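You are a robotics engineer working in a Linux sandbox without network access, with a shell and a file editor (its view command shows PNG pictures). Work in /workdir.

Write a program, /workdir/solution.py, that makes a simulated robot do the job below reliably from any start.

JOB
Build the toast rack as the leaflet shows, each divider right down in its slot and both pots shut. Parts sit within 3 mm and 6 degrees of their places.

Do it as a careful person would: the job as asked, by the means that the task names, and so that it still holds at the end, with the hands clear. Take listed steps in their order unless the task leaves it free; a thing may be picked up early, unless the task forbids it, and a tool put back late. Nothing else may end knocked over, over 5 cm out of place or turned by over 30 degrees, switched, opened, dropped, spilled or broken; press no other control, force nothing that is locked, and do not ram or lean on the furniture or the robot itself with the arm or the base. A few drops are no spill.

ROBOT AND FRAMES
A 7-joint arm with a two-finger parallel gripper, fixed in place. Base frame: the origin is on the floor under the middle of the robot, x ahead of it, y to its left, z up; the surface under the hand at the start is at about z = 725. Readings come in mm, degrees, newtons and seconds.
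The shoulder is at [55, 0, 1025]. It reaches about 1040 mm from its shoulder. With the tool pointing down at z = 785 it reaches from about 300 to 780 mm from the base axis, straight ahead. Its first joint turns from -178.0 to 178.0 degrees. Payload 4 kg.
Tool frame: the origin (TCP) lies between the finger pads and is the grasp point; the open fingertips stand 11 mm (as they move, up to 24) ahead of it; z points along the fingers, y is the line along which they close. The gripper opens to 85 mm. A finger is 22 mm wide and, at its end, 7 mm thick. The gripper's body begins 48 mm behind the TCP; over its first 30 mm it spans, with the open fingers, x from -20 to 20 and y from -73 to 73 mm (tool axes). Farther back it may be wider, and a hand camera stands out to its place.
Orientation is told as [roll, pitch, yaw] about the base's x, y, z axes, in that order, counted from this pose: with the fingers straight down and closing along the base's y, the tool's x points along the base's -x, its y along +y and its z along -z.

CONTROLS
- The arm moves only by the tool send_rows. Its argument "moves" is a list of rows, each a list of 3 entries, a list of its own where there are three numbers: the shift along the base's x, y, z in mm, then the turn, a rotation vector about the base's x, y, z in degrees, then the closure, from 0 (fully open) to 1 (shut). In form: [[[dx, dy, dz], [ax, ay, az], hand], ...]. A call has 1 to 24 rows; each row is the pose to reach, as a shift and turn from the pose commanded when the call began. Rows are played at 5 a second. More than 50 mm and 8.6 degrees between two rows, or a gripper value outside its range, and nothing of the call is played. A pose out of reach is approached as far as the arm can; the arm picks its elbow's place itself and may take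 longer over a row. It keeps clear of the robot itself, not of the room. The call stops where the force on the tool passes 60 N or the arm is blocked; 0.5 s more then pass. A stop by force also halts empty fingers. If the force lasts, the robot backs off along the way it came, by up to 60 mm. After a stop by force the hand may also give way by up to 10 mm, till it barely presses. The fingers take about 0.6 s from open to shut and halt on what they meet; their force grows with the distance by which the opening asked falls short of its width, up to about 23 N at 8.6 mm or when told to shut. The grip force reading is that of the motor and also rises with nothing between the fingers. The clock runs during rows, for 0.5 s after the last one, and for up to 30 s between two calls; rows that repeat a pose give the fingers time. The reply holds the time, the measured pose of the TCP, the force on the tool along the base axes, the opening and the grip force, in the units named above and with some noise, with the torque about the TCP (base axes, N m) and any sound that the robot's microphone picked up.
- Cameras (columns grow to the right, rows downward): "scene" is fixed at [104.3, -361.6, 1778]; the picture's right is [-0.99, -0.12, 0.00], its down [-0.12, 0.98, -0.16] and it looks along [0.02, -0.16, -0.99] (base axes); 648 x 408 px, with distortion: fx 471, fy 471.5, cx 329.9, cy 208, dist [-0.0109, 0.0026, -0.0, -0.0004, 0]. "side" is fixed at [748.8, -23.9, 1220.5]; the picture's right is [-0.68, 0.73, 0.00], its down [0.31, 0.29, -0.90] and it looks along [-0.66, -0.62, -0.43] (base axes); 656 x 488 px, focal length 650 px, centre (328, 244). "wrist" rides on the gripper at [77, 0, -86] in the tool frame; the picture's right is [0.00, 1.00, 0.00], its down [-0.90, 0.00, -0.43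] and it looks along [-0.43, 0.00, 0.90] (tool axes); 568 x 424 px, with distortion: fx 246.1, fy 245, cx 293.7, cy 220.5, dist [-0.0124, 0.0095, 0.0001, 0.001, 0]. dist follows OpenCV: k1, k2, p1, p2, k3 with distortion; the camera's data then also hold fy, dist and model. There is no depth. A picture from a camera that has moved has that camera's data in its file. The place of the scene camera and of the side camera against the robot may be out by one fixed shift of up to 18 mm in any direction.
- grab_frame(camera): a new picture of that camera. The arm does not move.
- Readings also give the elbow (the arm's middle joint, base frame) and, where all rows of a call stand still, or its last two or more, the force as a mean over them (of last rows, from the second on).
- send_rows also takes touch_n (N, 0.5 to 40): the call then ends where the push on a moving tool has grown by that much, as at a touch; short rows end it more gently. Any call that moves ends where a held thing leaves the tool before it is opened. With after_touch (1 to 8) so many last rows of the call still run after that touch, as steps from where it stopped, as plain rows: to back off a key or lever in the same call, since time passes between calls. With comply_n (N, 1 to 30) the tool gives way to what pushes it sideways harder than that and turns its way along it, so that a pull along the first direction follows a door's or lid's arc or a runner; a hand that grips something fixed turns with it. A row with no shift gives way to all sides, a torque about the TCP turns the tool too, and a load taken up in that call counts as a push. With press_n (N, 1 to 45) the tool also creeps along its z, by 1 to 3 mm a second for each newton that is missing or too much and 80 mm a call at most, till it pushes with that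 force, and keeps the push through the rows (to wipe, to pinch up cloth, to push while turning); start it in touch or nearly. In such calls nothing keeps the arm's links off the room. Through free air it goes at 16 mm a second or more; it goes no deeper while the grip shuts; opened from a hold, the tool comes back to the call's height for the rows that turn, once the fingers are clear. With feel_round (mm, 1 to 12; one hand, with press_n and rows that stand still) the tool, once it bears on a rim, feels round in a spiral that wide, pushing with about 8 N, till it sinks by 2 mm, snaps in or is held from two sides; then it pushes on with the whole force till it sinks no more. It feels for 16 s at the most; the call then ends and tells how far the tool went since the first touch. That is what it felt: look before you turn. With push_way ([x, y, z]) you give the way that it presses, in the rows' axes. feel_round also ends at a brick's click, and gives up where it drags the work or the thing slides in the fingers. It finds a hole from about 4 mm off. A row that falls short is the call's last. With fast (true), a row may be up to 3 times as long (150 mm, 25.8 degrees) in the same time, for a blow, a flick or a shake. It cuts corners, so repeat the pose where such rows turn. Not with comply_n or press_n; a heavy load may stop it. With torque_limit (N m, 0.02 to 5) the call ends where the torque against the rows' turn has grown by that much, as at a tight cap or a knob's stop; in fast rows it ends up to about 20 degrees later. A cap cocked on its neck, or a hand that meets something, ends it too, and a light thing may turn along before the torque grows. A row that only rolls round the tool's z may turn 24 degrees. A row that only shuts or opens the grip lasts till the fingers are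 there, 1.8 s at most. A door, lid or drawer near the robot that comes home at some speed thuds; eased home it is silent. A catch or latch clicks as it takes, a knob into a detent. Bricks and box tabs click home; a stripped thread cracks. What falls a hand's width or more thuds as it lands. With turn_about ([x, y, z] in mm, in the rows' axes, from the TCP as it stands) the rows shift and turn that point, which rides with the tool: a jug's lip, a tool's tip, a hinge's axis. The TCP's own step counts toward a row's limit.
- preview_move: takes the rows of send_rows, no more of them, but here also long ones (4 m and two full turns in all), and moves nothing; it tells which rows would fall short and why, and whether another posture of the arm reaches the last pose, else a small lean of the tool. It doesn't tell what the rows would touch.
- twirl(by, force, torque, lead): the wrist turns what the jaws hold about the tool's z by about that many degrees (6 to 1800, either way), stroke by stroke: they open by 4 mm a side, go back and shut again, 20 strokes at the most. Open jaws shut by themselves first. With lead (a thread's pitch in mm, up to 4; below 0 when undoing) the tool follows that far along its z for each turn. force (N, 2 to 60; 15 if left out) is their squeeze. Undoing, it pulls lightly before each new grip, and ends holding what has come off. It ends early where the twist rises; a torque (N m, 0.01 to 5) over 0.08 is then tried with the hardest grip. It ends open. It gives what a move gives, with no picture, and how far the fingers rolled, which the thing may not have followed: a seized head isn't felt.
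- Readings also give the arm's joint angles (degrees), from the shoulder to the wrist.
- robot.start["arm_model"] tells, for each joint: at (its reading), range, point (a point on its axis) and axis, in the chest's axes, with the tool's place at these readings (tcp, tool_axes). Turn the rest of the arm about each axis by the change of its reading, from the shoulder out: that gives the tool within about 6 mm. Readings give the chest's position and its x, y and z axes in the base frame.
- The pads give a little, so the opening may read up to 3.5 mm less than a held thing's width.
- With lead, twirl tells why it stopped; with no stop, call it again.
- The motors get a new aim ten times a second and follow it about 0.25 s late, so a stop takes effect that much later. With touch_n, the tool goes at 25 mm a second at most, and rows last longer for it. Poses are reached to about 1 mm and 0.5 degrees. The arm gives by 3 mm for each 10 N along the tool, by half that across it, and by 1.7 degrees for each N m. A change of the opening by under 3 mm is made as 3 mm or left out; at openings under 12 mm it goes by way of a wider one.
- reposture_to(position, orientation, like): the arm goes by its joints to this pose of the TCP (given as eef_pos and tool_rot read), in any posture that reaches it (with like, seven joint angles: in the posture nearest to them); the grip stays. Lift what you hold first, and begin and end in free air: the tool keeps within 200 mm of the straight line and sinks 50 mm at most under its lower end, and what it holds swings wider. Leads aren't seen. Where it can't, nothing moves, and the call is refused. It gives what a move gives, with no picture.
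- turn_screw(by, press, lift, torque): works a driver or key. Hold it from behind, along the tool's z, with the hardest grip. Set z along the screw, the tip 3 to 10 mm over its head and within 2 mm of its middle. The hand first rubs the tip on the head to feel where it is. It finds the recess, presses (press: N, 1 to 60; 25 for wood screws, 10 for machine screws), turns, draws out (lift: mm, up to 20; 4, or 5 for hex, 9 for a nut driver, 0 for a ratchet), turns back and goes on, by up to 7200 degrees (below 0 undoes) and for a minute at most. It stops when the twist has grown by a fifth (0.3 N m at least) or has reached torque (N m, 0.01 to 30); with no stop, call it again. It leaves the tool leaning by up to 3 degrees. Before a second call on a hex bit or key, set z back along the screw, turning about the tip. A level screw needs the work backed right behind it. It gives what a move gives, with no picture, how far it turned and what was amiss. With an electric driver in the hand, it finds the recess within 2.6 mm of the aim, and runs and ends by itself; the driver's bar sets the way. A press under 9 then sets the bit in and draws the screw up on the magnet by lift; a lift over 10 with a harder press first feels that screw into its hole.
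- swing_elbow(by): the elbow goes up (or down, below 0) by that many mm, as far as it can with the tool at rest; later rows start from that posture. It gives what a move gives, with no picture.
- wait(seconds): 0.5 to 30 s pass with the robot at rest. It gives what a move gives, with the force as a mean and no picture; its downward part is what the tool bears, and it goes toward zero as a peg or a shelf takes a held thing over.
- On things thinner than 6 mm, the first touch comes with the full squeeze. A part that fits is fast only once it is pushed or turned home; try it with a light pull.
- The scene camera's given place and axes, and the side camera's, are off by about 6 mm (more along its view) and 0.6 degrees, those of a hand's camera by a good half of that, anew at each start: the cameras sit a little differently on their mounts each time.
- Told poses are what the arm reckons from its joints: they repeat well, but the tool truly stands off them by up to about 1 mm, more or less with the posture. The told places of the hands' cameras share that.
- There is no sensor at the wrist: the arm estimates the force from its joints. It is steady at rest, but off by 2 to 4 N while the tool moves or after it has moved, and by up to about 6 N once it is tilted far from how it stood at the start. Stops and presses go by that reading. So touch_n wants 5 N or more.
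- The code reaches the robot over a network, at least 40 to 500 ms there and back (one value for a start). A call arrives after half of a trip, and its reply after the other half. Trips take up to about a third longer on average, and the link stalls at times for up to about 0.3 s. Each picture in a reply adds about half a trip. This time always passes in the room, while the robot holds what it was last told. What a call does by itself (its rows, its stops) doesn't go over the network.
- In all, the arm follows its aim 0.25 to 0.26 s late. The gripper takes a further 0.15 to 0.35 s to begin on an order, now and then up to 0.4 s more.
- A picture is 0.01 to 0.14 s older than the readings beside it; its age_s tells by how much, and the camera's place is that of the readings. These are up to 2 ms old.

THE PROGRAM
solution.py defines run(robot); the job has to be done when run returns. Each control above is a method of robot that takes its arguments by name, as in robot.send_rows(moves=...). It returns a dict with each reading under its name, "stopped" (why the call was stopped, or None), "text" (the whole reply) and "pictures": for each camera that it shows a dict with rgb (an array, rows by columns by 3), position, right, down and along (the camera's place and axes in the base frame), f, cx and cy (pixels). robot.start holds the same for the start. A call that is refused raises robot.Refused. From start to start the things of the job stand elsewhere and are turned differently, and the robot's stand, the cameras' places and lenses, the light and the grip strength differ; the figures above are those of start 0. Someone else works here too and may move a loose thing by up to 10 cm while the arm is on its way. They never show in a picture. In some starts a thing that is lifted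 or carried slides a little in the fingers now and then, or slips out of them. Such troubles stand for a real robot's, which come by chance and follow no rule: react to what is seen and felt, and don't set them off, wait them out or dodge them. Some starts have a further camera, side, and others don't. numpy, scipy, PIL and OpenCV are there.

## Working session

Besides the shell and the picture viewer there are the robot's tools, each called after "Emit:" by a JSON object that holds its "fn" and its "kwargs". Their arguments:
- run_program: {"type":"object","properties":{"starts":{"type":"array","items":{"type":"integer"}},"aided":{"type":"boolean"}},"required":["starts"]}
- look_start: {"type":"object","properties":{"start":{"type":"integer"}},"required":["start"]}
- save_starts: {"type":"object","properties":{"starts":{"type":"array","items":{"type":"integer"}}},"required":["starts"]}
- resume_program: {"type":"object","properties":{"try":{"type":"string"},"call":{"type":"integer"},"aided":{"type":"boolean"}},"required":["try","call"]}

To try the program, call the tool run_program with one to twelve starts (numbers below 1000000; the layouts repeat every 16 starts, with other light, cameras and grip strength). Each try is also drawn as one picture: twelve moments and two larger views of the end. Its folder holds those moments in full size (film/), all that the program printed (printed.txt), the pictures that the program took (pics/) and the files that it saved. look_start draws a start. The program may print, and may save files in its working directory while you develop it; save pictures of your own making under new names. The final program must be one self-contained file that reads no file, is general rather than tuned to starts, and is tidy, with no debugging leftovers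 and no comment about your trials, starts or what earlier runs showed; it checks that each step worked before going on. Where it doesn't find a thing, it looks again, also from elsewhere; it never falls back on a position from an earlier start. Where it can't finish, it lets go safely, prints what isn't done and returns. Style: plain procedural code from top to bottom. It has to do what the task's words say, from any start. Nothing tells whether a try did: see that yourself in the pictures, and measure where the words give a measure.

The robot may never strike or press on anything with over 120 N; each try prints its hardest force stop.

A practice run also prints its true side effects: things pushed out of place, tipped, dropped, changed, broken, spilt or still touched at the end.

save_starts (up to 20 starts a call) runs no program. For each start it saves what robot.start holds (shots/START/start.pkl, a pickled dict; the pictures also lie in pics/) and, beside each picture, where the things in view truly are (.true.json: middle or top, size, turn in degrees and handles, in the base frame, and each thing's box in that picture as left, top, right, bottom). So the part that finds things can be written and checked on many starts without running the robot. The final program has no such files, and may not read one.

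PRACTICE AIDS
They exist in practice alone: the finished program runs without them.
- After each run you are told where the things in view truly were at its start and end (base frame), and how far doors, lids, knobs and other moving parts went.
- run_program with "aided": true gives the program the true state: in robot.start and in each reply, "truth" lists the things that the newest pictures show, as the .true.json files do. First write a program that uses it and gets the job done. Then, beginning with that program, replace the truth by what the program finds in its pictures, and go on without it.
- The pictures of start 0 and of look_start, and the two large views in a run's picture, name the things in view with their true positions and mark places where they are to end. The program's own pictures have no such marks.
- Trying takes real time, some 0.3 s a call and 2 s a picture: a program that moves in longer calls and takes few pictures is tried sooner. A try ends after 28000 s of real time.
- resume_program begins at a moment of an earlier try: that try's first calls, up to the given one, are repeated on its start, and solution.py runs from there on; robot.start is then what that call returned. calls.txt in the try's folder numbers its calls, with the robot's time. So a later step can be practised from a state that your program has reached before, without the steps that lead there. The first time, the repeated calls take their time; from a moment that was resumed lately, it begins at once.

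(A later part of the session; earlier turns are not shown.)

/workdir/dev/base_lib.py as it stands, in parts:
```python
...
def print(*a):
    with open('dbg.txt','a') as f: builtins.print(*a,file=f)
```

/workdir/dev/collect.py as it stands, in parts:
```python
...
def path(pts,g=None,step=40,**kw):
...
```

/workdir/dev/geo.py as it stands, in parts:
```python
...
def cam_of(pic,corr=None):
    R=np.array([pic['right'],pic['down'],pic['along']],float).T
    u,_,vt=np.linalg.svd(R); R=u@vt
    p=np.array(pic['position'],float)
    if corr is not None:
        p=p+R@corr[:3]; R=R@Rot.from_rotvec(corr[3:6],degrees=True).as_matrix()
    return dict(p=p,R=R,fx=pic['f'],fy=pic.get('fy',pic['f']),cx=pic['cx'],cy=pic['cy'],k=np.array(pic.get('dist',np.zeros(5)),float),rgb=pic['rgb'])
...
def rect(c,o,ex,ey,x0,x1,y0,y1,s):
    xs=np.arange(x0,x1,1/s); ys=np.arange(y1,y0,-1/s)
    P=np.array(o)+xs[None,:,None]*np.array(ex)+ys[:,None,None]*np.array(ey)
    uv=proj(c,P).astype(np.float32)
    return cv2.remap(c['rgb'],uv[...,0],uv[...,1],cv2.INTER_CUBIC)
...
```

```bash
cd /workdir && cat dev/aided.py dev/ba1.py dev/m.py
```

```text
SH=np.array([55,0,1025.])
def az(p): return np.degrees(np.arctan2(p[1],p[0]-55))
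def wind(yaw,p): return (yaw-az(p))%360+az(p)
def reach(p,R): return np.linalg.norm(np.array(p)-309.5*R[:,2]-SH)
def ori(yaw,lean=0): return Rz(yaw)@Ry(-lean)@R0
def path(pts,g=None,step=40,**kw):
    # pts: (p,yaw,lean)
    g=S['g'] if g is None else g
    cur=(S['p'],S['yaw'],S['lean']); poses=[]
    for p,yaw,lean in pts:
        p=np.array(p,float); yaw=wind(yaw,p)
        n=int(max(1,np.ceil(np.linalg.norm(p-cur[0])/step),np.ceil(np.hypot(yaw-cur[1],lean-cur[2])/7.5)))
        for k in range(1,n+1):
            f=k/n; q=cur[0]+(p-cur[0])*f; R=ori(cur[1]+(yaw-cur[1])*f,cur[2]+(lean-cur[2])*f)
            while reach(q,R)>726: q=q-np.r_[q[:2]-SH[:2],0]*0.002
            poses.append((q,R))
        cur=(p,yaw,lean)
    poses.append(poses[-1])
    while poses:
        rows=[[(q-S['p']).tolist(),Rot.from_matrix(R@S['R'].T).as_rotvec(degrees=True).tolist(),g] for q,R in poses[:22]]
        tgt=poses[:22][-1]; poses=poses[22:]
        o=S['r'].send_rows(moves=rows,**kw); sync(o); S['g']=g
        extra=[l for l in o['text'].split('\n') if l.split(':')[0] not in ('t','eef_pos','tool_rot','contact_force','mean force','ft_torque','opening','finger_force','joint angles','elbow','chest position','chest axes',"joints allow a turn about the tool's z of")]
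        if extra: print('   TEXT',o['t'],extra,o['eef_pos'],o['opening'],o['contact_force'])
        if o['stopped']: break
        if np.linalg.norm(S['p']-tgt[0])>4: print('   SHORT',S['p'],tgt[0],o['joint angles'])
    if not o['stopped']: S['yaw'],S['lean']=cur[1],cur[2]
    else:
        M=S['R']@R0; y,l,_=Rot.from_matrix(M).as_euler('ZYX',degrees=True); S['yaw']=wind(y,S['p']); S['lean']=-l
    return o
W={}
def look(tag,cams=('scene','wrist')):
    for cam in cams:
        snap(tag,cam)
        for t in LOG[-1]['truth']:
            same=[k for k in W if k[0]==t['name']]
            if len(same)<(2 if 'divider' in t['name'] else 1) and all(np.linalg.norm(np.array(W[k]['centre'])-t['centre'])>5 for k in same) and tag=='first': W[(t['name'],len(same))]=t; continue
            if not same: continue
            ts=[u for u in LOG[-1]['truth'] if u['name']==t['name']]
            k=same[ts.index(t)] if len(ts)==len(same) else min(same,key=lambda k:np.linalg.norm(np.array(W[k]['centre'])-t['centre']))
            if k!=S.get('held') and (np.linalg.norm(np.array(W[k]['centre'])-t['centre'])>2.5): print('   MOVED',S['last']['t'],k,W[k]['centre'],W[k]['yaw'],'->',t['centre'],t['yaw'],t['tilt'])
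            W[k]=t
def inhand(k): return np.round(S['R'].T@(np.array(W[k]['centre'])-S['p']),1),W[k]['tilt']
def job(k,up,slot,side,open0,open1):
    S['held']=None
    for _ in range(2):
        t=W[k]; c=np.array(t['centre'])+[0,0,up]
        yaws=[t['yaw'],t['yaw']+180] if slot[2]==0 else [az(c)+90,az(c)+270,az(c)+20]
        best=None
        for lean in (0,6,12,18,24):
            for y in yaws:
                if best is None and reach(c+[0,0,50],ori(y,lean))<724: best=(y,lean)
        y,lean=best
        path([([*S['p'][:2],930],S['yaw'],S['lean']),([*c[:2],930],y,lean)],g=open0); look('over',('wrist',))
        if np.linalg.norm(np.array(W[k]['centre'])+[0,0,up]-c)<2: break
    if W[k]['tilt']>30: print('   FALLEN',k); return
    path([(c+[0,0,40],y,lean),(c,y,lean)],step=25); grip(1.0); S['held']=k
    print(k,'grip',S['last']['opening'],lean,S['last']['contact_force'])
    o=path([(c+[0,0,25],y,lean),([*c[:2],930],y,lean)],step=25); look('lifted',('wrist',)); print('   lifted',inhand(k),S['last']['opening'])
    for _ in range(2):
        if S['last']['opening']<5: print('   LOST'); look('lost'); return
        b=W[('toast rack base',0)]; Rb=Rz(b['yaw']); tgt=np.array(b['centre'])+Rb@np.array([slot[0],slot[1],0]); tgt[2]=slot[3]
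        y=b['yaw']+side
        path([([*tgt[:2],950],y,lean)]); look('above',('wrist',)); print('   above',inhand(k),S['last']['opening'])
        if W[('toast rack base',0)]==b or W[('toast rack base',0)]['centre']==b['centre']: break
    if S['last']['opening']<5: print('   LOST'); look('lost'); return
    off=np.array(W[k]['centre'])-S['p']
    if np.linalg.norm(off-[0,0,-up])<2: off=np.array([0,0,-up])
    p=tgt-off
    path([(p+[0,0,18],y,lean)],step=25); look('pre',('wrist',)); print('   pre',inhand(k),S['last']['opening'],S['last']['contact_force'])
    if S['last']['opening']<5: print('   LOST'); look('lost'); return
    o=path([(p+[0,0,-4],y,lean)],step=3,touch_n=7); print('   down',o['stopped'],np.round(S['p']-p,1),o['contact_force'])
    look('down',('wrist',)); print('   ',np.round(np.array(W[k]['centre'])-tgt,1),W[k]['tilt'])
    grip(open1); path([(S['p']+[0,0,100],y,lean)]); look('after',('wrist',)); print('   placed',np.round(np.array(W[k]['centre'])-tgt,1),W[k]['tilt'],W[k]['yaw'])
def run(robot):
  try:
    init(robot); S['lean']=0; S['yaw']=wind(0,S['p'])
    for t in robot.start['truth']: W[(t['name'],len([k for k in W if k[0]==t['name']]))]=t
    job(('brass ring handle',0),76.5-63+4,(0,36.5,0,733.5+63.2),0,0.1,0.15)
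    for n,H,x in (('tall walnut divider',86.5,25),('medium cherry divider',71.5,50),('low maple divider',56.5,75)):
        for i in (1,0):
            job((n,i),H/2-15+5,((x if i else -x),36.5,0,733.5+H/2),180 if i else 0,0.1,0.15)
    job(('yellow butter pot',0),10,(-45,-42.2,1,737+18),90,0.15,0.3)
    job(('red jam pot',0),10,(45,-42.2,1,737+18),90,0.15,0.3)
    job(('yellow pot lid',0),22,(-45,-42.2,1,737+36-5+12.5),90,0.55,0.6)
    job(('red pot lid',0),22,(45,-42.2,1,737+36-5+12.5),90,0.55,0.6)
  finally:
    pickle.dump(LOG,open('log.pkl','wb'))
from geo import *
np.set_printoptions(suppress=True,linewidth=200)
from scipy.optimize import least_squares
from scipy.ndimage import map_coordinates, gaussian_filter1d
import sys
L=pickle.load(open('../runs/004_start13/log.pkl','rb'))[:9]
def fingermask(rgb):
    g=cv2.cvtColor(rgb,cv2.COLOR_RGB2GRAY); m=np.zeros(g.shape,np.uint8)
    cv2.fillPoly(m,[np.array([(0,330),(110,310),(180,252),(216,252),(218,310),(190,375),(400,372),(374,305),(376,252),(410,252),(480,310),(568,330),(568,424),(0,424)])],1); return m
def model(d):
    W,H,pitch,sy,sw,sl,wx,wy,wr=d
    P=[];N=[];K=[]
    def rc(cx,cy,w,h,z,k,step,m=3):
        for s in (-1,1):
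            for t in np.linspace(-1,1,step[0]): P.append((cx+t*(w/2-m),cy+s*h/2,z));N.append((0,s,0));K.append(k)
            for t in np.linspace(-1,1,step[1]): P.append((cx+s*w/2,cy+t*(h/2-m),z));N.append((s,0,0));K.append(k)
    rc(0,0,W,H,0,0,(40,32))
    for i in range(-3,4): rc(i*pitch,sy,sw,sl,-1.2,1,(2,10),2.5)
    for s in (-1,1):
        for a in np.arange(0,6.28,0.2): P.append((s*wx+wr*np.cos(a),wy+wr*np.sin(a),-1.2));N.append((np.cos(a),np.sin(a),0));K.append(2)
    return np.array(P),np.array(N,float),np.array(K)
MODE=sys.argv[1]
def cam(l,x):
    pic=dict(l['pic'])
    if MODE=='tcp':
        R=R_of(l['rot']); pic['position']=np.array(l['pos'])+R@np.array([76.5,0,-86])
    return cam_of(pic,x[:6])
x=np.array([0,0,0,0,0,0, 37,-608,745,91, 190,155,25,38,6.8,43,45,-41,24.])
def world(x):
    P,N,K=model(x[10:]); R=Rz(x[9]); return P@R.T+x[6:9],N@R.T,K
for it,rng in enumerate((9,6,4,3,2,2)):
    P,N,K=world(x); obs=[]
    for l in L:
        c=cam(l,x); uv=proj(c,P); T=np.cross(N,[0,0,1]); t=proj(c,P+T)-uv; t/=np.linalg.norm(t,axis=1)[:,None]; n=np.c_[t[:,1],-t[:,0]]
        n*=np.sign(((proj(c,P+N)-uv)*n).sum(1))[:,None]
        s=np.arange(-rng-1,rng+1.01,0.25); g=cv2.cvtColor(c['rgb'],cv2.COLOR_RGB2GRAY).astype(float)
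        pr=sum(map_coordinates(g,[(uv[:,1,None]+n[:,1,None]*s+k*t[:,1,None]),(uv[:,0,None]+n[:,0,None]*s+k*t[:,0,None])],order=3) for k in(-1,0,1))/3
        d=gaussian_filter1d(pr,2,axis=1,order=1)*4*np.where(K==0,-1,1)[:,None]
        j=d[:,4:-4].argmax(1)+4; r=np.arange(len(j)); a,b,cc=d[r,j-1],d[r,j],d[r,j+1]
        off=s[j]+0.25*np.clip(0.5*(a-cc)/(a-2*b+cc-1e-9),-1,1)
        m=fingermask(c['rgb']); ok=(b>6)&(uv[:,0]>5)&(uv[:,0]<562)&(uv[:,1]>5)&(uv[:,1]<418)
        ok[ok]&=m[uv[ok,1].astype(int),uv[ok,0].astype(int)]==0
        if it<2: ok&=K==0
        obs.append((ok,uv+n*off[:,None],n))
    def res(x,split=False):
        P,N,K=world(x); o=[((proj(cam(l,x),P[ok])-q[ok])*n[ok]).sum(1) for l,(ok,q,n) in zip(L,obs)]
        if split: return o
        return np.concatenate(o+[[(x[12]-25)*100],(x[10:]-x0[10:])*(0.01 if it>=2 else 100)])
    x0=x.copy(); r=least_squares(res,x,loss='soft_l1',f_scale=0.2); x=r.x
    print(np.round(x,2),np.round([np.median(abs(o)) for o in res(x,True)],2))
P,N,K=world(x)
for k in range(3):
    print(k,np.round([np.median(abs(o[K[ok]==k])) for o,(ok,q,n) in zip(res(x,True),obs)],2))
# per view pose with shared mount
for i,l in enumerate(L):
    ok,q,n=obs[i]
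    def f(d):
        y=x.copy(); y[6:10]+=d; P,N,K=world(y); return ((proj(cam(l,y),P[ok])-q[ok])*n[ok]).sum(1)
    print(i,np.round(least_squares(f,np.zeros(4),loss='soft_l1',f_scale=0.2).x,2))
import cv2,pickle,numpy as np,sys
L=pickle.load(open(sys.argv[1]+'/log.pkl','rb'))
idx=[int(a) for a in sys.argv[2].split(',')]; cols=int(sys.argv[3]) if len(sys.argv)>3 else 3
ims=[]
for i in idx:
    im=cv2.resize(L[i]['pic']['rgb'][:,:,::-1],(568,424)).copy(); cv2.putText(im,f"{i} {L[i]['tag']}",(5,18),0,0.6,(0,255,0),1); ims.append(im)
while len(ims)%cols: ims.append(np.zeros_like(ims[0]))
cv2.imwrite('pics/a.png',np.vstack([np.hstack(ims[k:k+cols]) for k in range(0,len(ims),cols)]))
```

View /workdir/start0/pics/000_scene.png

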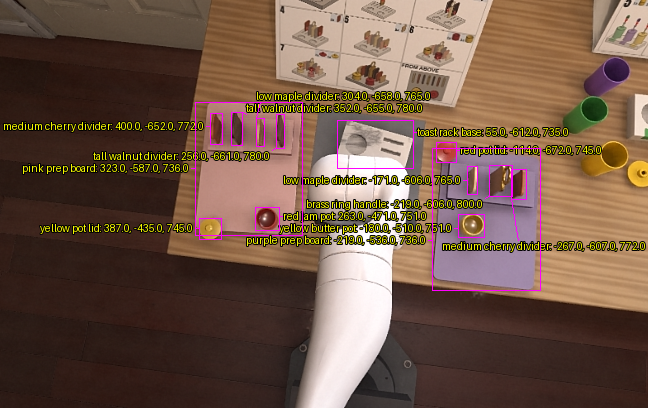

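```bash
cd /workdir && python -c "
import pickle
L=pickle.load(open('runs/008_start17/log.pkl','rb'))
for i,l in enumerate(L): print(i,l['tag'],l['cam'],l['pos'],l['rot'],l['open'])
for t in L[0]['truth']: print(t)
"; python dev/m.py runs/008_start17 0,1,2,3,4,5 3; sed -n 1,200p dev/collect.py | head -60
```

```text
0 survey scene [-213.0, -386.2, 1059.8] [-0.3, 20.0, 55.1] 85.2
1 survey wrist [-213.0, -386.2, 1059.8] [-0.3, 20.0, 55.1] 85.2
2 survey scene [83.2, -469.9, 1060.2] [0.2, 19.8, 93.4] 85.2
3 survey wrist [83.2, -469.9, 1060.2] [0.2, 19.8, 93.4] 85.2
4 survey scene [365.6, -352.5, 1059.6] [0.2, 19.9, 131.6] 85.2
5 survey wrist [365.6, -352.5, 1059.6] [0.2, 19.9, 131.6] 85.2
6 base wrist [58.6, -557.4, 925.8] [0.0, 0.4, -16.8] 85.2
7 base wrist [85.3, -595.8, 924.6] [0.1, -0.2, 83.5] 85.2
8 base wrist [117.1, -559.0, 926.0] [-0.2, -0.1, -166.6] 85.2
9 row wrist [280.9, -567.7, 924.8] [0.0, 0.1, 4.2] 85.2
10 row wrist [318.9, -597.0, 925.3] [0.0, -0.4, 104.4] 85.2
11 row wrist [-193.9, -626.6, 923.9] [0.2, 0.2, -39.4] 85.2
12 row wrist [-177.3, -653.8, 926.2] [-0.1, 0.1, 61.0] 85.2
13 held brass ring handle wrist [-217.0, -636.1, 914.2] [-0.2, -0.3, 168.8] 57.3
14 x scene [-129.1, -586.2, 911.4] [0.0, 12.5, -121.0] 85.2
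15 x wrist [-129.5, -586.2, 935.6] [0.2, 0.1, -121.1] 85.2
16 drop brass ring handle wrist [-152.4, -619.2, 925.9] [-0.1, 0.2, -35.9] 85.2
17 drop brass ring handle wrist [-141.4, -664.2, 924.8] [0.3, 0.1, 63.8] 85.2
18 drop brass ring handle wrist [-98.3, -639.6, 925.2] [0.2, -0.1, 174.3] 85.2
19 held tall walnut divider wrist [263.6, -565.9, 914.5] [-0.1, 0.0, 178.8] 57.3
20 x scene [181.1, -535.1, 905.7] [-0.1, -8.0, -171.3] 84.9
21 x wrist [181.1, -534.7, 935.4] [0.3, -0.4, -171.3] 84.9
22 drop tall walnut divider wrist [192.5, -527.2, 925.3] [0.2, 0.1, -2.7] 84.9
23 drop tall walnut divider wrist [225.3, -559.0, 925.1] [0.2, -0.1, 97.4] 84.9
24 drop tall walnut divider wrist [248.8, -514.7, 925.0] [-0.1, 0.0, -152.2] 84.9
25 held tall walnut divider wrist [358.0, -567.5, 914.7] [0.0, 0.0, 178.8] 57.3
26 x scene [168.1, -593.5, 930.0] [0.0, -17.3, 157.7] 84.9
27 x wrist [168.1, -593.0, 935.7] [0.1, -0.5, 157.7] 84.9
28 drop tall walnut divider wrist [182.0, -590.3, 925.1] [-0.2, 0.2, -4.9] 84.9
29 drop tall walnut divider wrist [214.8, -622.8, 925.2] [0.1, 0.1, 94.9] 84.9
30 drop tall walnut divider wrist [238.9, -580.9, 925.8] [0.3, -0.2, -155.5] 85.2
31 held medium cherry divider wrist [-264.5, -627.1, 915.4] [0.2, -5.9, 168.9] 57.3
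32 x scene [5.6, -591.1, 890.9] [0.0, -8.7, 113.4] 84.9
33 x wrist [5.5, -591.1, 935.3] [0.1, 0.2, 113.4] 84.9
34 drop medium cherry divider wrist [-6.9, -614.7, 924.8] [-0.1, 0.1, -23.1] 84.9
35 drop medium cherry divider wrist [14.2, -654.9, 925.6] [0.0, -0.2, 76.8] 84.9
36 drop medium cherry divider wrist [50.9, -622.4, 924.6] [0.2, -0.1, -172.9] 84.9
37 held medium cherry divider wrist [406.7, -566.9, 914.9] [-0.1, -0.2, 179.0] 57.3
38 x scene [102.1, -606.8, 897.3] [0.1, -9.3, 171.8] 84.9
39 x wrist [102.0, -606.5, 935.9] [0.0, 0.0, 171.9] 85.2
40 drop medium cherry divider wrist [94.8, -603.9, 925.6] [-0.1, 0.0, -13.3] 84.9
41 drop medium cherry divider wrist [121.7, -641.2, 924.5] [0.2, 0.2, 86.4] 85.2
42 drop medium cherry divider wrist [153.6, -602.1, 925.4] [0.0, -0.3, -163.4] 84.9
43 held low maple divider wrist [-169.7, -646.4, 914.5] [0.1, -0.2, 167.9] 57.3
44 x scene [99.1, -609.3, 913.3] [0.1, -17.6, 111.6] 84.9
45 x wrist [99.5, -609.4, 934.8] [-0.1, -0.2, 111.1] 84.9
46 drop low maple divider wrist [98.1, -661.1, 924.6] [0.0, 0.2, -13.8] 84.9
47 drop low maple divider wrist [124.1, -691.2, 925.5] [0.0, 0.0, 86.4] 84.9
48 drop low maple divider wrist [155.9, -659.2, 925.1] [0.0, 0.0, -164.0] 84.9
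49 held low maple divider wrist [311.3, -565.7, 915.0] [0.0, 0.0, 179.2] 57.3
50 x scene [-9.3, -643.1, 904.5] [-0.2, 12.3, -128.9] 84.9
51 x wrist [-9.9, -643.2, 935.6] [0.0, 0.2, -128.7] 84.9
52 drop low maple divider wrist [-57.7, -632.9, 925.0] [-0.1, 0.1, -27.3] 84.9
53 drop low maple divider wrist [-39.9, -675.6, 924.5] [0.5, -0.2, 72.5] 84.9
54 drop low maple divider wrist [-1.5, -646.1, 925.7] [-0.2, -0.1, -177.6] 84.9
55 pot yellow butter pot wrist [-115.1, -626.6, 925.0] [-0.1, 0.1, -32.9] 84.9
56 pot yellow butter pot wrist [-101.3, -671.1, 924.7] [0.4, -0.1, 67.5] 84.9
57 held yellow butter pot wrist [-92.1, -641.1, 911.9] [0.2, -0.1, -13.0] 45.3
58 x scene [25.6, -589.6, 856.9] [0.1, 0.7, -55.3] 85.2
59 x wrist [25.1, -590.0, 935.5] [-0.1, 0.3, -55.8] 85.2
60 drop yellow butter pot wrist [-20.8, -544.4, 924.9] [0.1, -0.3, -24.9] 85.2
61 drop yellow butter pot wrist [-2.2, -586.1, 924.9] [0.0, 0.2, 74.9] 85.2
62 drop yellow butter pot wrist [36.4, -554.2, 926.0] [-0.1, -0.1, -175.0] 85.2
63 pot red jam pot wrist [261.3, -425.9, 925.5] [0.0, -0.2, 9.0] 85.2
64 pot red jam pot wrist [301.2, -449.4, 925.7] [0.2, 0.0, 109.6] 85.2
65 held red jam pot wrist [291.2, -421.1, 915.7] [0.1, 0.3, 29.2] 45.6
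66 x scene [262.6, -416.1, 874.0] [-0.3, -17.9, 38.1] 84.9
67 x wrist [263.4, -416.5, 935.6] [0.0, 0.1, 38.2] 84.9
68 drop red jam pot wrist [242.9, -412.3, 924.0] [0.0, 0.1, 8.5] 84.9
69 drop red jam pot wrist [282.1, -436.2, 925.2] [0.1, -0.3, 107.9] 84.9
70 drop red jam pot wrist [296.8, -389.3, 925.5] [0.4, 0.1, -141.9] 84.9
71 pot yellow pot lid wrist [221.4, -481.9, 925.2] [-0.1, 0.3, 2.0] 84.9
72 pot yellow pot lid wrist [257.1, -512.0, 925.0] [0.3, -0.3, 102.0] 84.9
73 held yellow pot lid wrist [249.4, -479.5, 908.3] [0.6, -0.1, 22.2] 15.9
74 x scene [222.5, -540.8, 880.3] [0.0, -48.3, 27.3] 85.2
75 x wrist [222.1, -540.8, 935.6] [0.1, 0.0, 27.0] 85.2
76 drop yellow pot lid wrist [166.7, -526.1, 924.3] [0.2, 0.0, -4.9] 85.2
77 drop yellow pot lid wrist [200.5, -559.6, 925.0] [0.0, 0.1, 95.2] 85.2
78 drop yellow pot lid wrist [223.6, -515.2, 925.5] [-0.3, -0.2, -155.0] 85.2
79 pot red pot lid wrist [-263.3, -426.0, 925.8] [0.0, 0.0, -53.6] 85.2
80 pot red pot lid wrist [-264.7, -472.1, 924.3] [-0.2, -0.2, 46.4] 85.2
81 held red pot lid wrist [-244.9, -449.7, 914.7] [0.0, -0.1, -33.7] 15.9
82 x scene [-110.0, -472.2, 888.8] [0.0, -39.9, 7.0] 85.2
83 x wrist [-110.8, -471.9, 935.5] [-0.1, 0.1, 7.2] 85.2
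84 drop red pot lid wrist [-117.7, -452.4, 924.8] [0.1, -0.3, -38.0] 85.2
85 drop red pot lid wrist [-107.9, -496.5, 925.2] [-0.1, 0.4, 62.8] 85.2
86 drop red pot lid wrist [-63.8, -473.1, 924.9] [0.1, -0.2, 172.3] 85.2
{'name': 'toast rack base', 'centre': [88.0, -566.0, 735.0], 'size': [190.0, 155.0, 20.0], 'yaw': -168.0, 'tilt': 0, 'foot_top_z': [725.0, 745.0]}
{'name': 'brass ring handle', 'centre': [-217.0, -636.0, 800.0], 'size': [6.0, 58.0, 126.0], 'yaw': 169.0, 'tilt': 0, 'foot_top_z': [736.0, 863.0]}
{'name': 'tall walnut divider', 'centre': [359.0, -567.0, 780.0], 'size': [6.0, 58.0, 86.0], 'yaw': 179.0, 'tilt': 0, 'foot_top_z': [736.0, 823.0]}
{'name': 'tall walnut divider', 'centre': [263.0, -566.0, 780.0], 'size': [6.0, 58.0, 86.0], 'yaw': 179.0, 'tilt': 0, 'foot_top_z': [736.0, 823.0]}
{'name': 'medium cherry divider', 'centre': [407.0, -568.0, 772.0], 'size': [6.0, 58.0, 71.0], 'yaw': 179.0, 'tilt': 0, 'foot_top_z': [736.0, 808.0]}
{'name': 'medium cherry divider', 'centre': [-264.0, -627.0, 772.0], 'size': [6.0, 58.0, 71.0], 'yaw': 169.0, 'tilt': 0, 'foot_top_z': [736.0, 808.0]}
{'name': 'low maple divider', 'centre': [311.0, -567.0, 765.0], 'size': [6.0, 58.0, 56.0], 'yaw': 179.0, 'tilt': 0, 'foot_top_z': [736.0, 793.0]}
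{'name': 'low maple divider', 'centre': [-170.0, -646.0, 765.0], 'size': [6.0, 58.0, 56.0], 'yaw': 169.0, 'tilt': 0, 'foot_top_z': [736.0, 793.0]}
{'name': 'yellow butter pot', 'centre': [-91.0, -642.0, 748.0], 'size': [46.0, 46.0, 36.0], 'yaw': -153.0, 'tilt': 15, 'foot_top_z': [722.0, 773.0]}
{'name': 'yellow pot lid', 'centre': [251.0, -483.0, 745.0], 'size': [47.0, 47.0, 25.0], 'yaw': -178.0, 'tilt': 0, 'foot_top_z': [733.0, 758.0]}
{'name': 'red jam pot', 'centre': [291.0, -421.0, 751.0], 'size': [46.0, 46.0, 36.0], 'yaw': 179.0, 'tilt': 0, 'foot_top_z': [733.0, 769.0]}
{'name': 'red pot lid', 'centre': [-245.0, -450.0, 745.0], 'size': [47.0, 47.0, 25.0], 'yaw': 147.0, 'tilt': 0, 'foot_top_z': [733.0, 758.0]}
{'name': 'purple prep board', 'centre': [-203.0, -568.0, 736.0], 'size': [220.0, 300.0, 23.0], 'yaw': 169.0, 'tilt': 0, 'foot_top_z': [725.0, 748.0]}
SH=np.array([55,0,1025.])
def az(p): return np.degrees(np.arctan2(p[1],p[0]-55))
def wind(yaw,p): return (yaw-az(p))%360+az(p)
def reach(p,R): return np.linalg.norm(np.array(p)-309.5*R[:,2]-SH)
def ori(yaw,lean=0): return Rz(yaw)@Ry(-lean)@R0
def path(pts,g=None,step=40,**kw):
    # pts: (p,yaw,lean)
    g=S['g'] if g is None else g
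    cur=(S['p'],S['yaw'],S['lean']); poses=[]
    for p,yaw,lean in pts:
        p=np.array(p,float); yaw=wind(yaw,p)
        n=int(max(1,np.ceil(np.linalg.norm(p-cur[0])/step),np.ceil(np.hypot(yaw-cur[1],lean-cur[2])/7.5)))
        for k in range(1,n+1):
            f=k/n; q=cur[0]+(p-cur[0])*f; R=ori(cur[1]+(yaw-cur[1])*f,cur[2]+(lean-cur[2])*f)
            while reach(q,R)>726: q=q-np.r_[q[:2]-SH[:2],0]*0.002
            poses.append((q,R))
        cur=(p,yaw,lean)
    poses.append(poses[-1])
    while poses:
        rows=[[(q-S['p']).tolist(),Rot.from_matrix(R@S['R'].T).as_rotvec(degrees=True).tolist(),g] for q,R in poses[:22]]
        tgt=poses[:22][-1]; poses=poses[22:]
        o=S['r'].send_rows(moves=rows,**kw); sync(o); S['g']=g
        extra=[l for l in o['text'].split('\n') if l.split(':')[0] not in ('t','eef_pos','tool_rot','contact_force','mean force','ft_torque','opening','finger_force','joint angles','elbow','chest position','chest axes',"joints allow a turn about the tool's z of")]
        if extra: print('   TEXT',o['t'],extra,o['eef_pos'],o['opening'],o['contact_force'])
        if o['stopped']: break
        if np.linalg.norm(S['p']-tgt[0])>4: print('   SHORT',S['p'],tgt[0],o['joint angles'])
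    if not o['stopped']: S['yaw'],S['lean']=cur[1],cur[2]
    else:
        M=S['R']@R0; y,l,_=Rot.from_matrix(M).as_euler('ZYX',degrees=True); S['yaw']=wind(y,S['p']); S['lean']=-l
    return o
W={}
def look(tag,cams=('scene','wrist')):
    for cam in cams:
        snap(tag,cam)
        for t in LOG[-1]['truth']:
            same=[k for k in W if k[0]==t['name']]
            if len(same)<(2 if 'divider' in t['name'] else 1) and all(np.linalg.norm(np.array(W[k]['centre'])-t['centre'])>5 for k in same) and tag=='first': W[(t['name'],len(same))]=t; continue
            if not same: continue
            ts=[u for u in LOG[-1]['truth'] if u['name']==t['name']]
            k=same[ts.index(t)] if len(ts)==len(same) else min(same,key=lambda k:np.linalg.norm(np.array(W[k]['centre'])-t['centre']))
            if k!=S.get('held') and (np.linalg.norm(np.array(W[k]['centre'])-t['centre'])>2.5): print('   MOVED',S['last']['t'],k,W[k]['centre'],W[k]['yaw'],'->',t['centre'],t['yaw'],t['tilt'])
            W[k]=t
def inhand(k): return np.round(S['R'].T@(np.array(W[k]['centre'])-S['p']),1),W[k]['tilt']

def views(c,tag,n=3):
    a0=az(c)
    for a in (a0+70,a0+170,a0+280)[:n]:
        p=np.array([c[0],c[1],925])-Rz(a)@np.array([30,0,0.])
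        path([([*S['p'][:2],max(925,S['p'][2])],S['yaw'],S['lean']),(p,a,0)],g=0); look(tag,('wrist',))
def run(robot):
  try:
    init(robot); S['lean']=0; S['yaw']=wind(0,S['p']); rng=np.random.default_rng(int(abs(S['p'][0])*10))
    for t in robot.start['truth']: W[(t['name'],len([k for k in W if k[0]==t['name']]))]=t
    b=np.array(W[('toast rack base',0)]['centre'])
    print(robot.preview_move(moves=[[[0,-100,0],[0,0,0],0],[[0,-600,0],[0,0,0],0],[[0,0,0],[0,0,170],0]]))
    a=az(b); p=np.array([55,0,1080])+Rz(a)@[430,0,0]
    for d in (-38,0,38):
        p=np.array([55,0,1060])+Rz(a+d)@[470,0,0]; path([(p,a+d+180,-20)]); look('survey')
    todo=[(('brass ring handle',0),17.5)]+[((n,i),H/2-10) for n,H in (('tall walnut divider',86.5),('medium cherry divider',71.5),('low maple divider',56.5)) for i in (1,0)]+[((n,0),u) for n,u in (('yellow butter pot',10),('red jam pot',10),('yellow pot lid',22),('red pot lid',22))]
    views(b,'base')
```

View /workdir/pics/a.png

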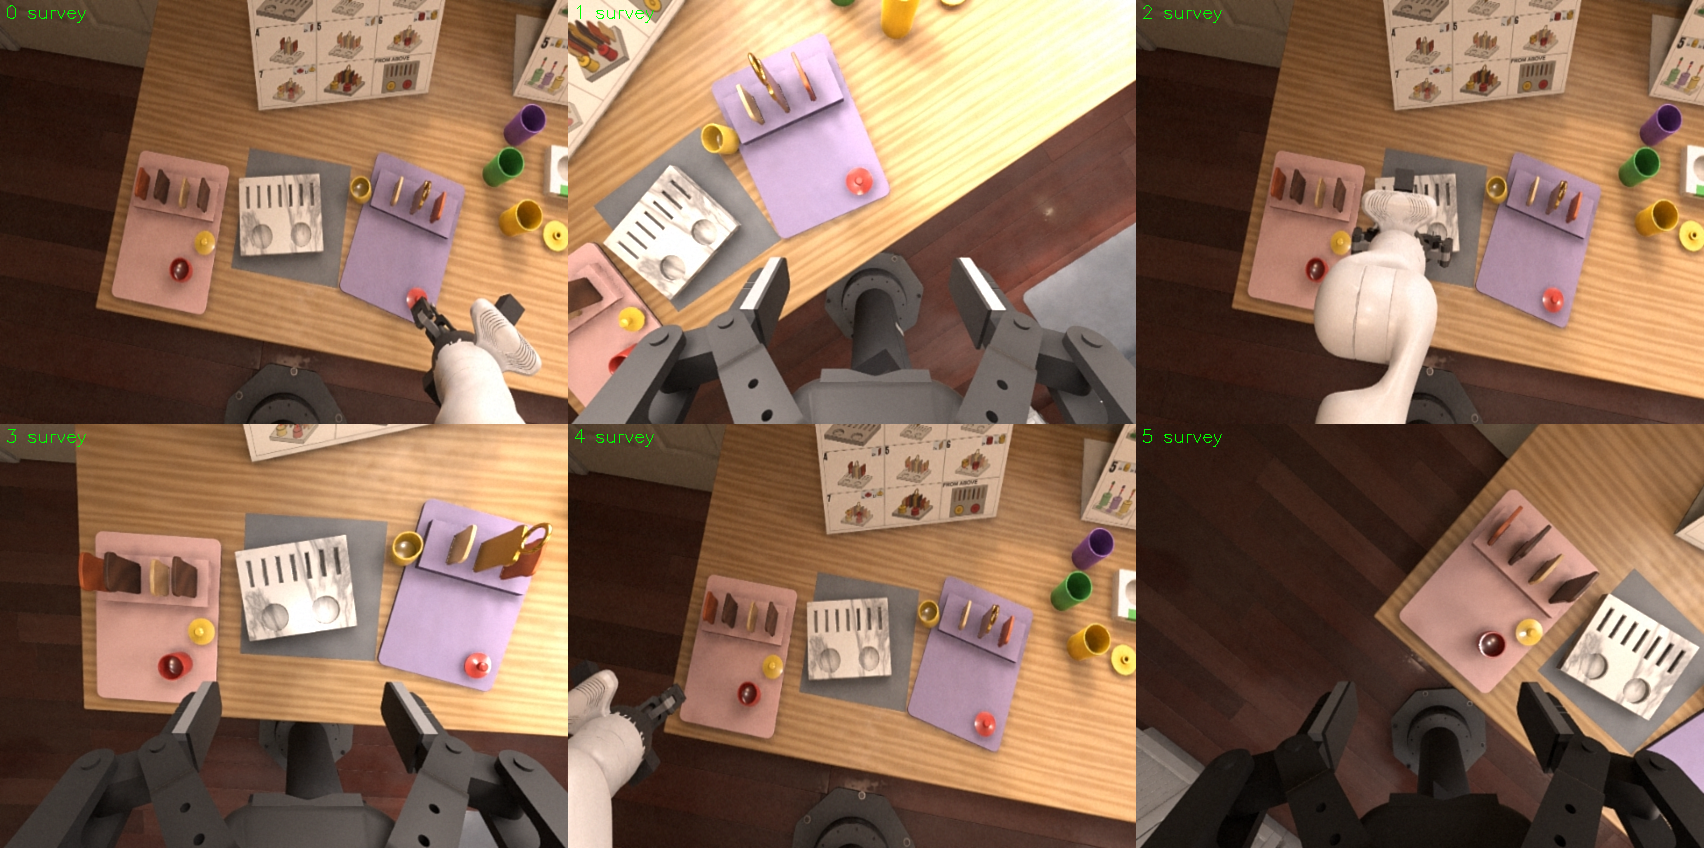

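```bash
cd /workdir && python dev/m.py runs/008_start17 9,12,13,16,23,55,57,71,73 3
```

```text
(no output)
```

View /workdir/pics/a.png

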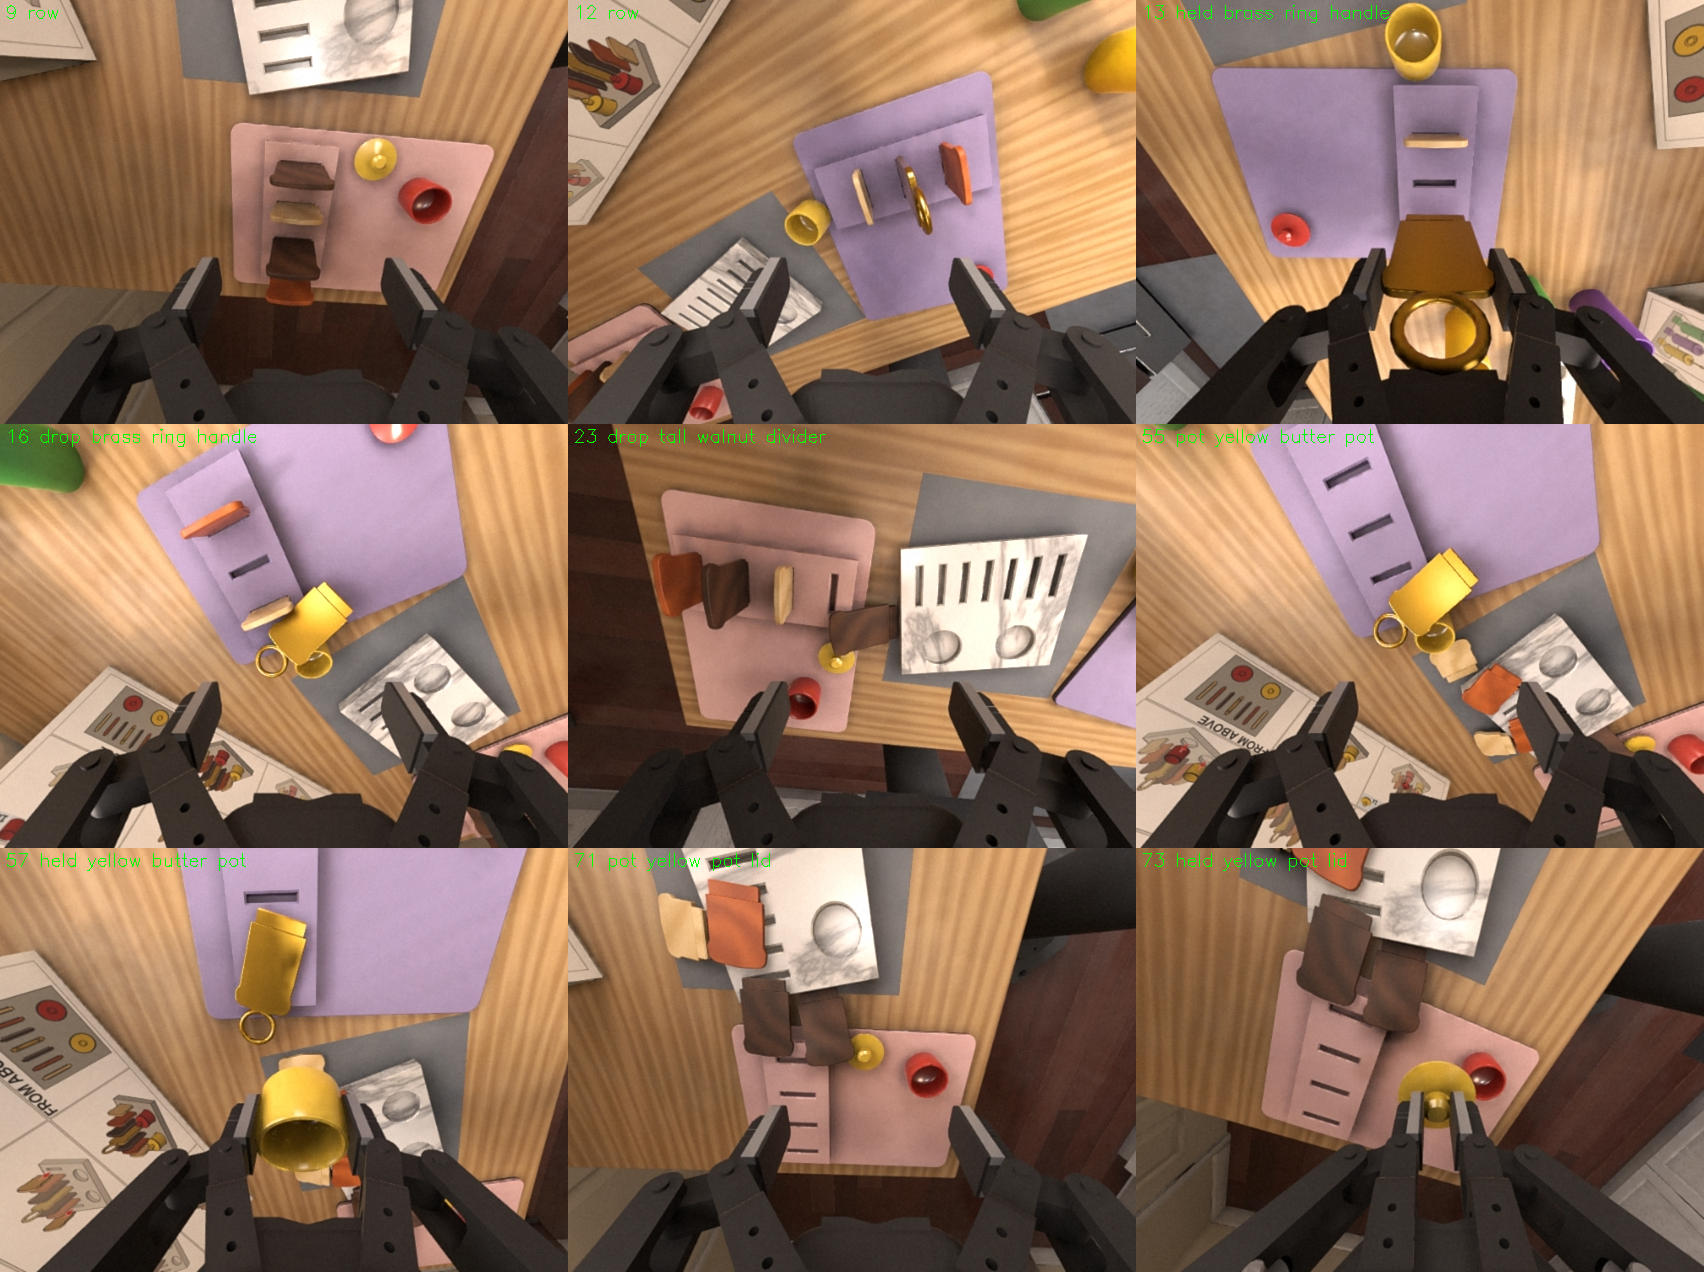

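```bash
cd /workdir && head -c 1500 runs/008_start17/dbg.txt; echo; grep -h "placed" runs/007_start0/dbg.txt; cat > dev/chk.py <<'E'
import pickle,json,numpy as np,cv2,sys
sys.path.insert(0,'dev')
from geo import *
ims=[]
for s in range(16):
    st=pickle.load(open(f'shots/{s}/start.pkl','rb'))
    T=json.load(open(f'shots/{s}/pics/000_scene.true.json'))
    T=T if isinstance(T,list) else T.get('things',T)
    az=lambda p:round(float(np.degrees(np.arctan2(p[1],p[0]-55))))
    rr=lambda p:round(float(np.hypot(p[1],p[0]-55)))
    mine=[t for t in T if any(k in t['name'] for k in('divider','handle','pot','toast'))]
    b=[t for t in T if 'toast rack base' in t['name']]
    print(s,st['eef_pos'],st['tool_rot'],'az',az(st['eef_pos']),'base',[(az(t['centre']),rr(t['centre'])) for t in b],'az range',min(az(t['centre']) for t in mine),max(az(t['centre']) for t in mine),'r',min(rr(t['centre']) for t in mine),max(rr(t['centre']) for t in mine))
    lf=[t for t in T if 'leaflet' in t['name']]
    if s==0: print([t['name'] for t in T]); print(lf); print(st['arm_model'])
E
python dev/chk.py
```

```text
{'stopped': None, 'text': 'would fall short: row 2, 3 (row 2: joint 4 at its end (1 is at the shoulder); short by 292.0 mm and 0.0 degrees; another posture of the arm reaches the last pose)', 'would fall short': 'row 2, 3 (row 2: joint 4 at its end (1 is at the shoulder); short by 292.0 mm and 0.0 degrees; another posture of the arm reaches the last pose)', 'truth': [{'name': 'toast rack base', 'centre': [88.0, -566.0, 735.0], 'size': [190.0, 155.0, 20.0], 'yaw': -168.0, 'tilt': 0, 'foot_top_z': [725.0, 745.0]}, {'name': 'brass ring handle', 'centre': [-217.0, -636.0, 800.0], 'size': [6.0, 58.0, 126.0], 'yaw': 169.0, 'tilt': 0, 'foot_top_z': [736.0, 863.0]}, {'name': 'tall walnut divider',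 'centre': [359.0, -567.0, 780.0], 'size': [6.0, 58.0, 86.0], 'yaw': 179.0, 'tilt': 0, 'foot_top_z': [736.0, 823.0]}, {'name': 'tall walnut divider', 'centre': [263.0, -566.0, 780.0], 'size': [6.0, 58.0, 86.0], 'yaw': 179.0, 'tilt': 0, 'foot_top_z': [736.0, 823.0]}, {'name': 'medium cherry divider', 'centre': [407.0, -568.0, 772.0], 'size': [6.0, 58.0, 71.0], 'yaw': 179.0, 'tilt': 0, 'foot_top_z': [736.0, 808.0]}, {'name': 'medium cherry divider', 'centre': [-264.0, -627.0, 772.0], 'size': [6.0, 58.0, 71.0], 'yaw': 169.0, 'tilt': 0, 'foot_top_z': [736.0, 808.0]}, {'name': 'low maple divider', 'centre': [311.0, -567.0, 765.0], 'size': [6.0, 58.0, 56.0], 'yaw': 179.0, 'tilt': 0, 'foot_top_z': [736.0, 793.0]}, {'name': 'low maple divider', 'centre': [-170.0, -646.0, 765.0], 'size': [6.0, 58.0, 
   placed [-0.1 -0.3  0.3] 0 80.0
   placed [-0.4  0.   0.2] 0 -100.0
   placed [-0.7 -0.6 -0.2] 0 -99.0
   placed [10.6 63.9 10.8] 15 -100.0
   placed [-1.1 -0.2  0.2] 0 -100.0
   placed [-0.  -0.5  0.2] 0 81.0
   placed [-0.4  1.  -1. ] 0 -58.0
   placed [  0.3  -0.4 -32.5] 0 109.0
   placed [-0.4  0.  -2.5] 0 -11.0
0 [87.0, -451.8, 974.5] [0.0, 0.0, 0.0] az -86 base [(-90, 612)] az range -118 -53 r 515 738
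['toast rack base', 'brass ring handle', 'tall walnut divider', 'tall walnut divider', 'medium cherry divider', 'medium cherry divider', 'low maple divider', 'low maple divider', 'yellow butter pot', 'yellow pot lid', 'red jam pot', 'red pot lid', 'pink prep board', 'purple prep board']
[]
{'at': [-85.91, 23.08, 1.22, 90.94, -0.52, 65.97, -92.75], 'range': [[-175.0, 175.0], [-126.0, 126.0], [-175.0, 175.0], [2.0, 145.0], [-175.0, 175.0], [-117.0, 117.0], [-175.0, 175.0]], 'point': [[60.0, 0.0, -128.4], [54.6, -0.4, 0.0], [54.2, -83.1, 193.5], [66.4, -165.0, 387.0], [81.9, -354.8, 302.2], [86.7, -451.5, 259.1], [86.9, -451.5, 91.6]], 'axis': [[0.0, 0.0, 1.0], [0.9975, 0.0713, 0.0], [-0.028, 0.391, -0.92], [0.9986, 0.0517, -0.0084], [-0.0439, 0.9124, 0.4069], [0.9988, 0.048, 0.0], [0.0, 0.0003, 1.0]], 'slides': [False, False, False, False, False, False, False], 'tcp': [86.9, -451.6, -50.4], 'tool_axes': [[-1.0, -0.0001, 0.0], [-0.0001, 1.0, -0.0003], [0.0, -0.0003, -1.0]]}
1 [-135.3, -350.7, 1073.8] [0.0, 0.0, -0.1] az -118 base [(-87, 567)] az range -124 -58 r 483 703
2 [245.7, -388.8, 1076.6] [0.0, 0.0, 0.1] az -64 base [(-53, 524)] az range -85 -20 r 500 772
3 [-48.2, -449.9, 1041.7] [0.1, -0.1, 0.0] az -103 base [(-93, 575)] az range -135 -62 r 392 702
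4 [263.2, -376.6, 1017.8] [0.1, 0.0, 0.0] az -61 base [(-92, 628)] az range -132 -48 r 466 692
5 [223.2, -402.1, 1058.3] [0.0, 0.0, -0.1] az -67 base [(-79, 517)] az range -118 -53 r 517 761
6 [-107.3, -434.5, 1016.0] [0.0, 0.0, 0.0] az -110 base [(-86, 477)] az range -114 -54 r 470 723
7 [451.3, -302.4, 981.0] [0.0, 0.0, 0.0] az -37 base [(-95, 522)] az range -139 -65 r 388 707
8 [431.3, -272.4, 1077.3] [0.0, 0.1, -0.1] az -36 base [(-57, 431)] az range -89 -18 r 331 682
9 [320.6, -330.4, 1048.5] [-0.1, -0.1, 0.0] az -51 base [(-95, 453)] az range -136 -60 r 411 685
10 [-171.8, -426.6, 1014.6] [-0.1, 0.0, 0.0] az -118 base [(-85, 555)] az range -118 -56 r 352 724
11 [96.8, -459.6, 1038.0] [0.0, 0.0, 0.0] az -85 base [(-78, 563)] az range -112 -45 r 394 773
12 [-152.3, -439.6, 969.4] [0.0, 0.0, 0.0] az -115 base [(-92, 628)] az range -123 -58 r 435 730
13 [37.4, -458.3, 974.4] [0.0, 0.0, 0.0] az -92 base [(-92, 608)] az range -122 -55 r 432 834
14 [449.8, -93.7, 1076.7] [0.0, 0.1, -0.1] az -13 base [(-55, 377)] az range -91 -5 r 377 650
15 [9.8, -433.1, 1028.2] [0.0, 0.0, 0.0] az -96 base [(-80, 555)] az range -122 -40 r 380 708
```

```bash
cd /workdir && cat > dev/chk.py <<'E'
import pickle,json,numpy as np,cv2,sys
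sys.path.insert(0,'dev')
from geo import *
ims=[]
for s in range(16):
    st=pickle.load(open(f'shots/{s}/start.pkl','rb'))
    T=json.load(open(f'shots/{s}/pics/000_scene.true.json'))
    T=T if isinstance(T,list) else T.get('things',T)
    az=lambda p:round(float(np.degrees(np.arctan2(p[1],p[0]-55))))
    pc=st['pictures']['scene']; p=np.array(pc['position']); a=np.array(pc['along']); g=p+a*(725-p[2])/a[2]
    b=[t for t in T if 'toast rack base' in t['name']][0]
    bs=[t for t in T if 'board' in t['name']]
    print(s,'axis az',az(g),'base',az(b['centre']),[(t['name'][:3],az(t['centre'])) for t in bs],np.round(p))
    c=cam_of(pc)
    mid=np.mean([t['centre'] for t in bs],0); d=np.array(bs[0]['centre'])-bs[1]['centre']; d/=np.linalg.norm(d); n=np.cross([0,0,1],d); n*=np.sign(n@mid-n[2]*mid[2]); ex=np.cross(n,[0,0,1])
    ims.append(rect(c,[*mid[:2],760],ex,n,-300,300,130,500,0.8)[:,:,::-1])
cv2.imwrite('pics/a.png',np.vstack([np.hstack(ims[k:k+4]) for k in range(0,16,4)]))
E
python dev/chk.py
```

```text
0 axis az -83 base -90 [('pin', -65), ('pur', -117)] [ 104. -362. 1778.]
1 axis az -88 base -87 [('pur', -114)] [ 124. -324. 1721.]Traceback (most recent call last):
  File "/workdir/dev/chk.py", line 15, in <module>
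    mid=np.mean([t['centre'] for t in bs],0); d=np.array(bs[0]['centre'])-bs[1]['centre']; d/=np.linalg.norm(d); n=np.cross([0,0,1],d); n*=np.sign(n@mid-n[2]*mid[2]); ex=np.cross(n,[0,0,1])
                                                                          ~~^^^
IndexError: list index out of range
```

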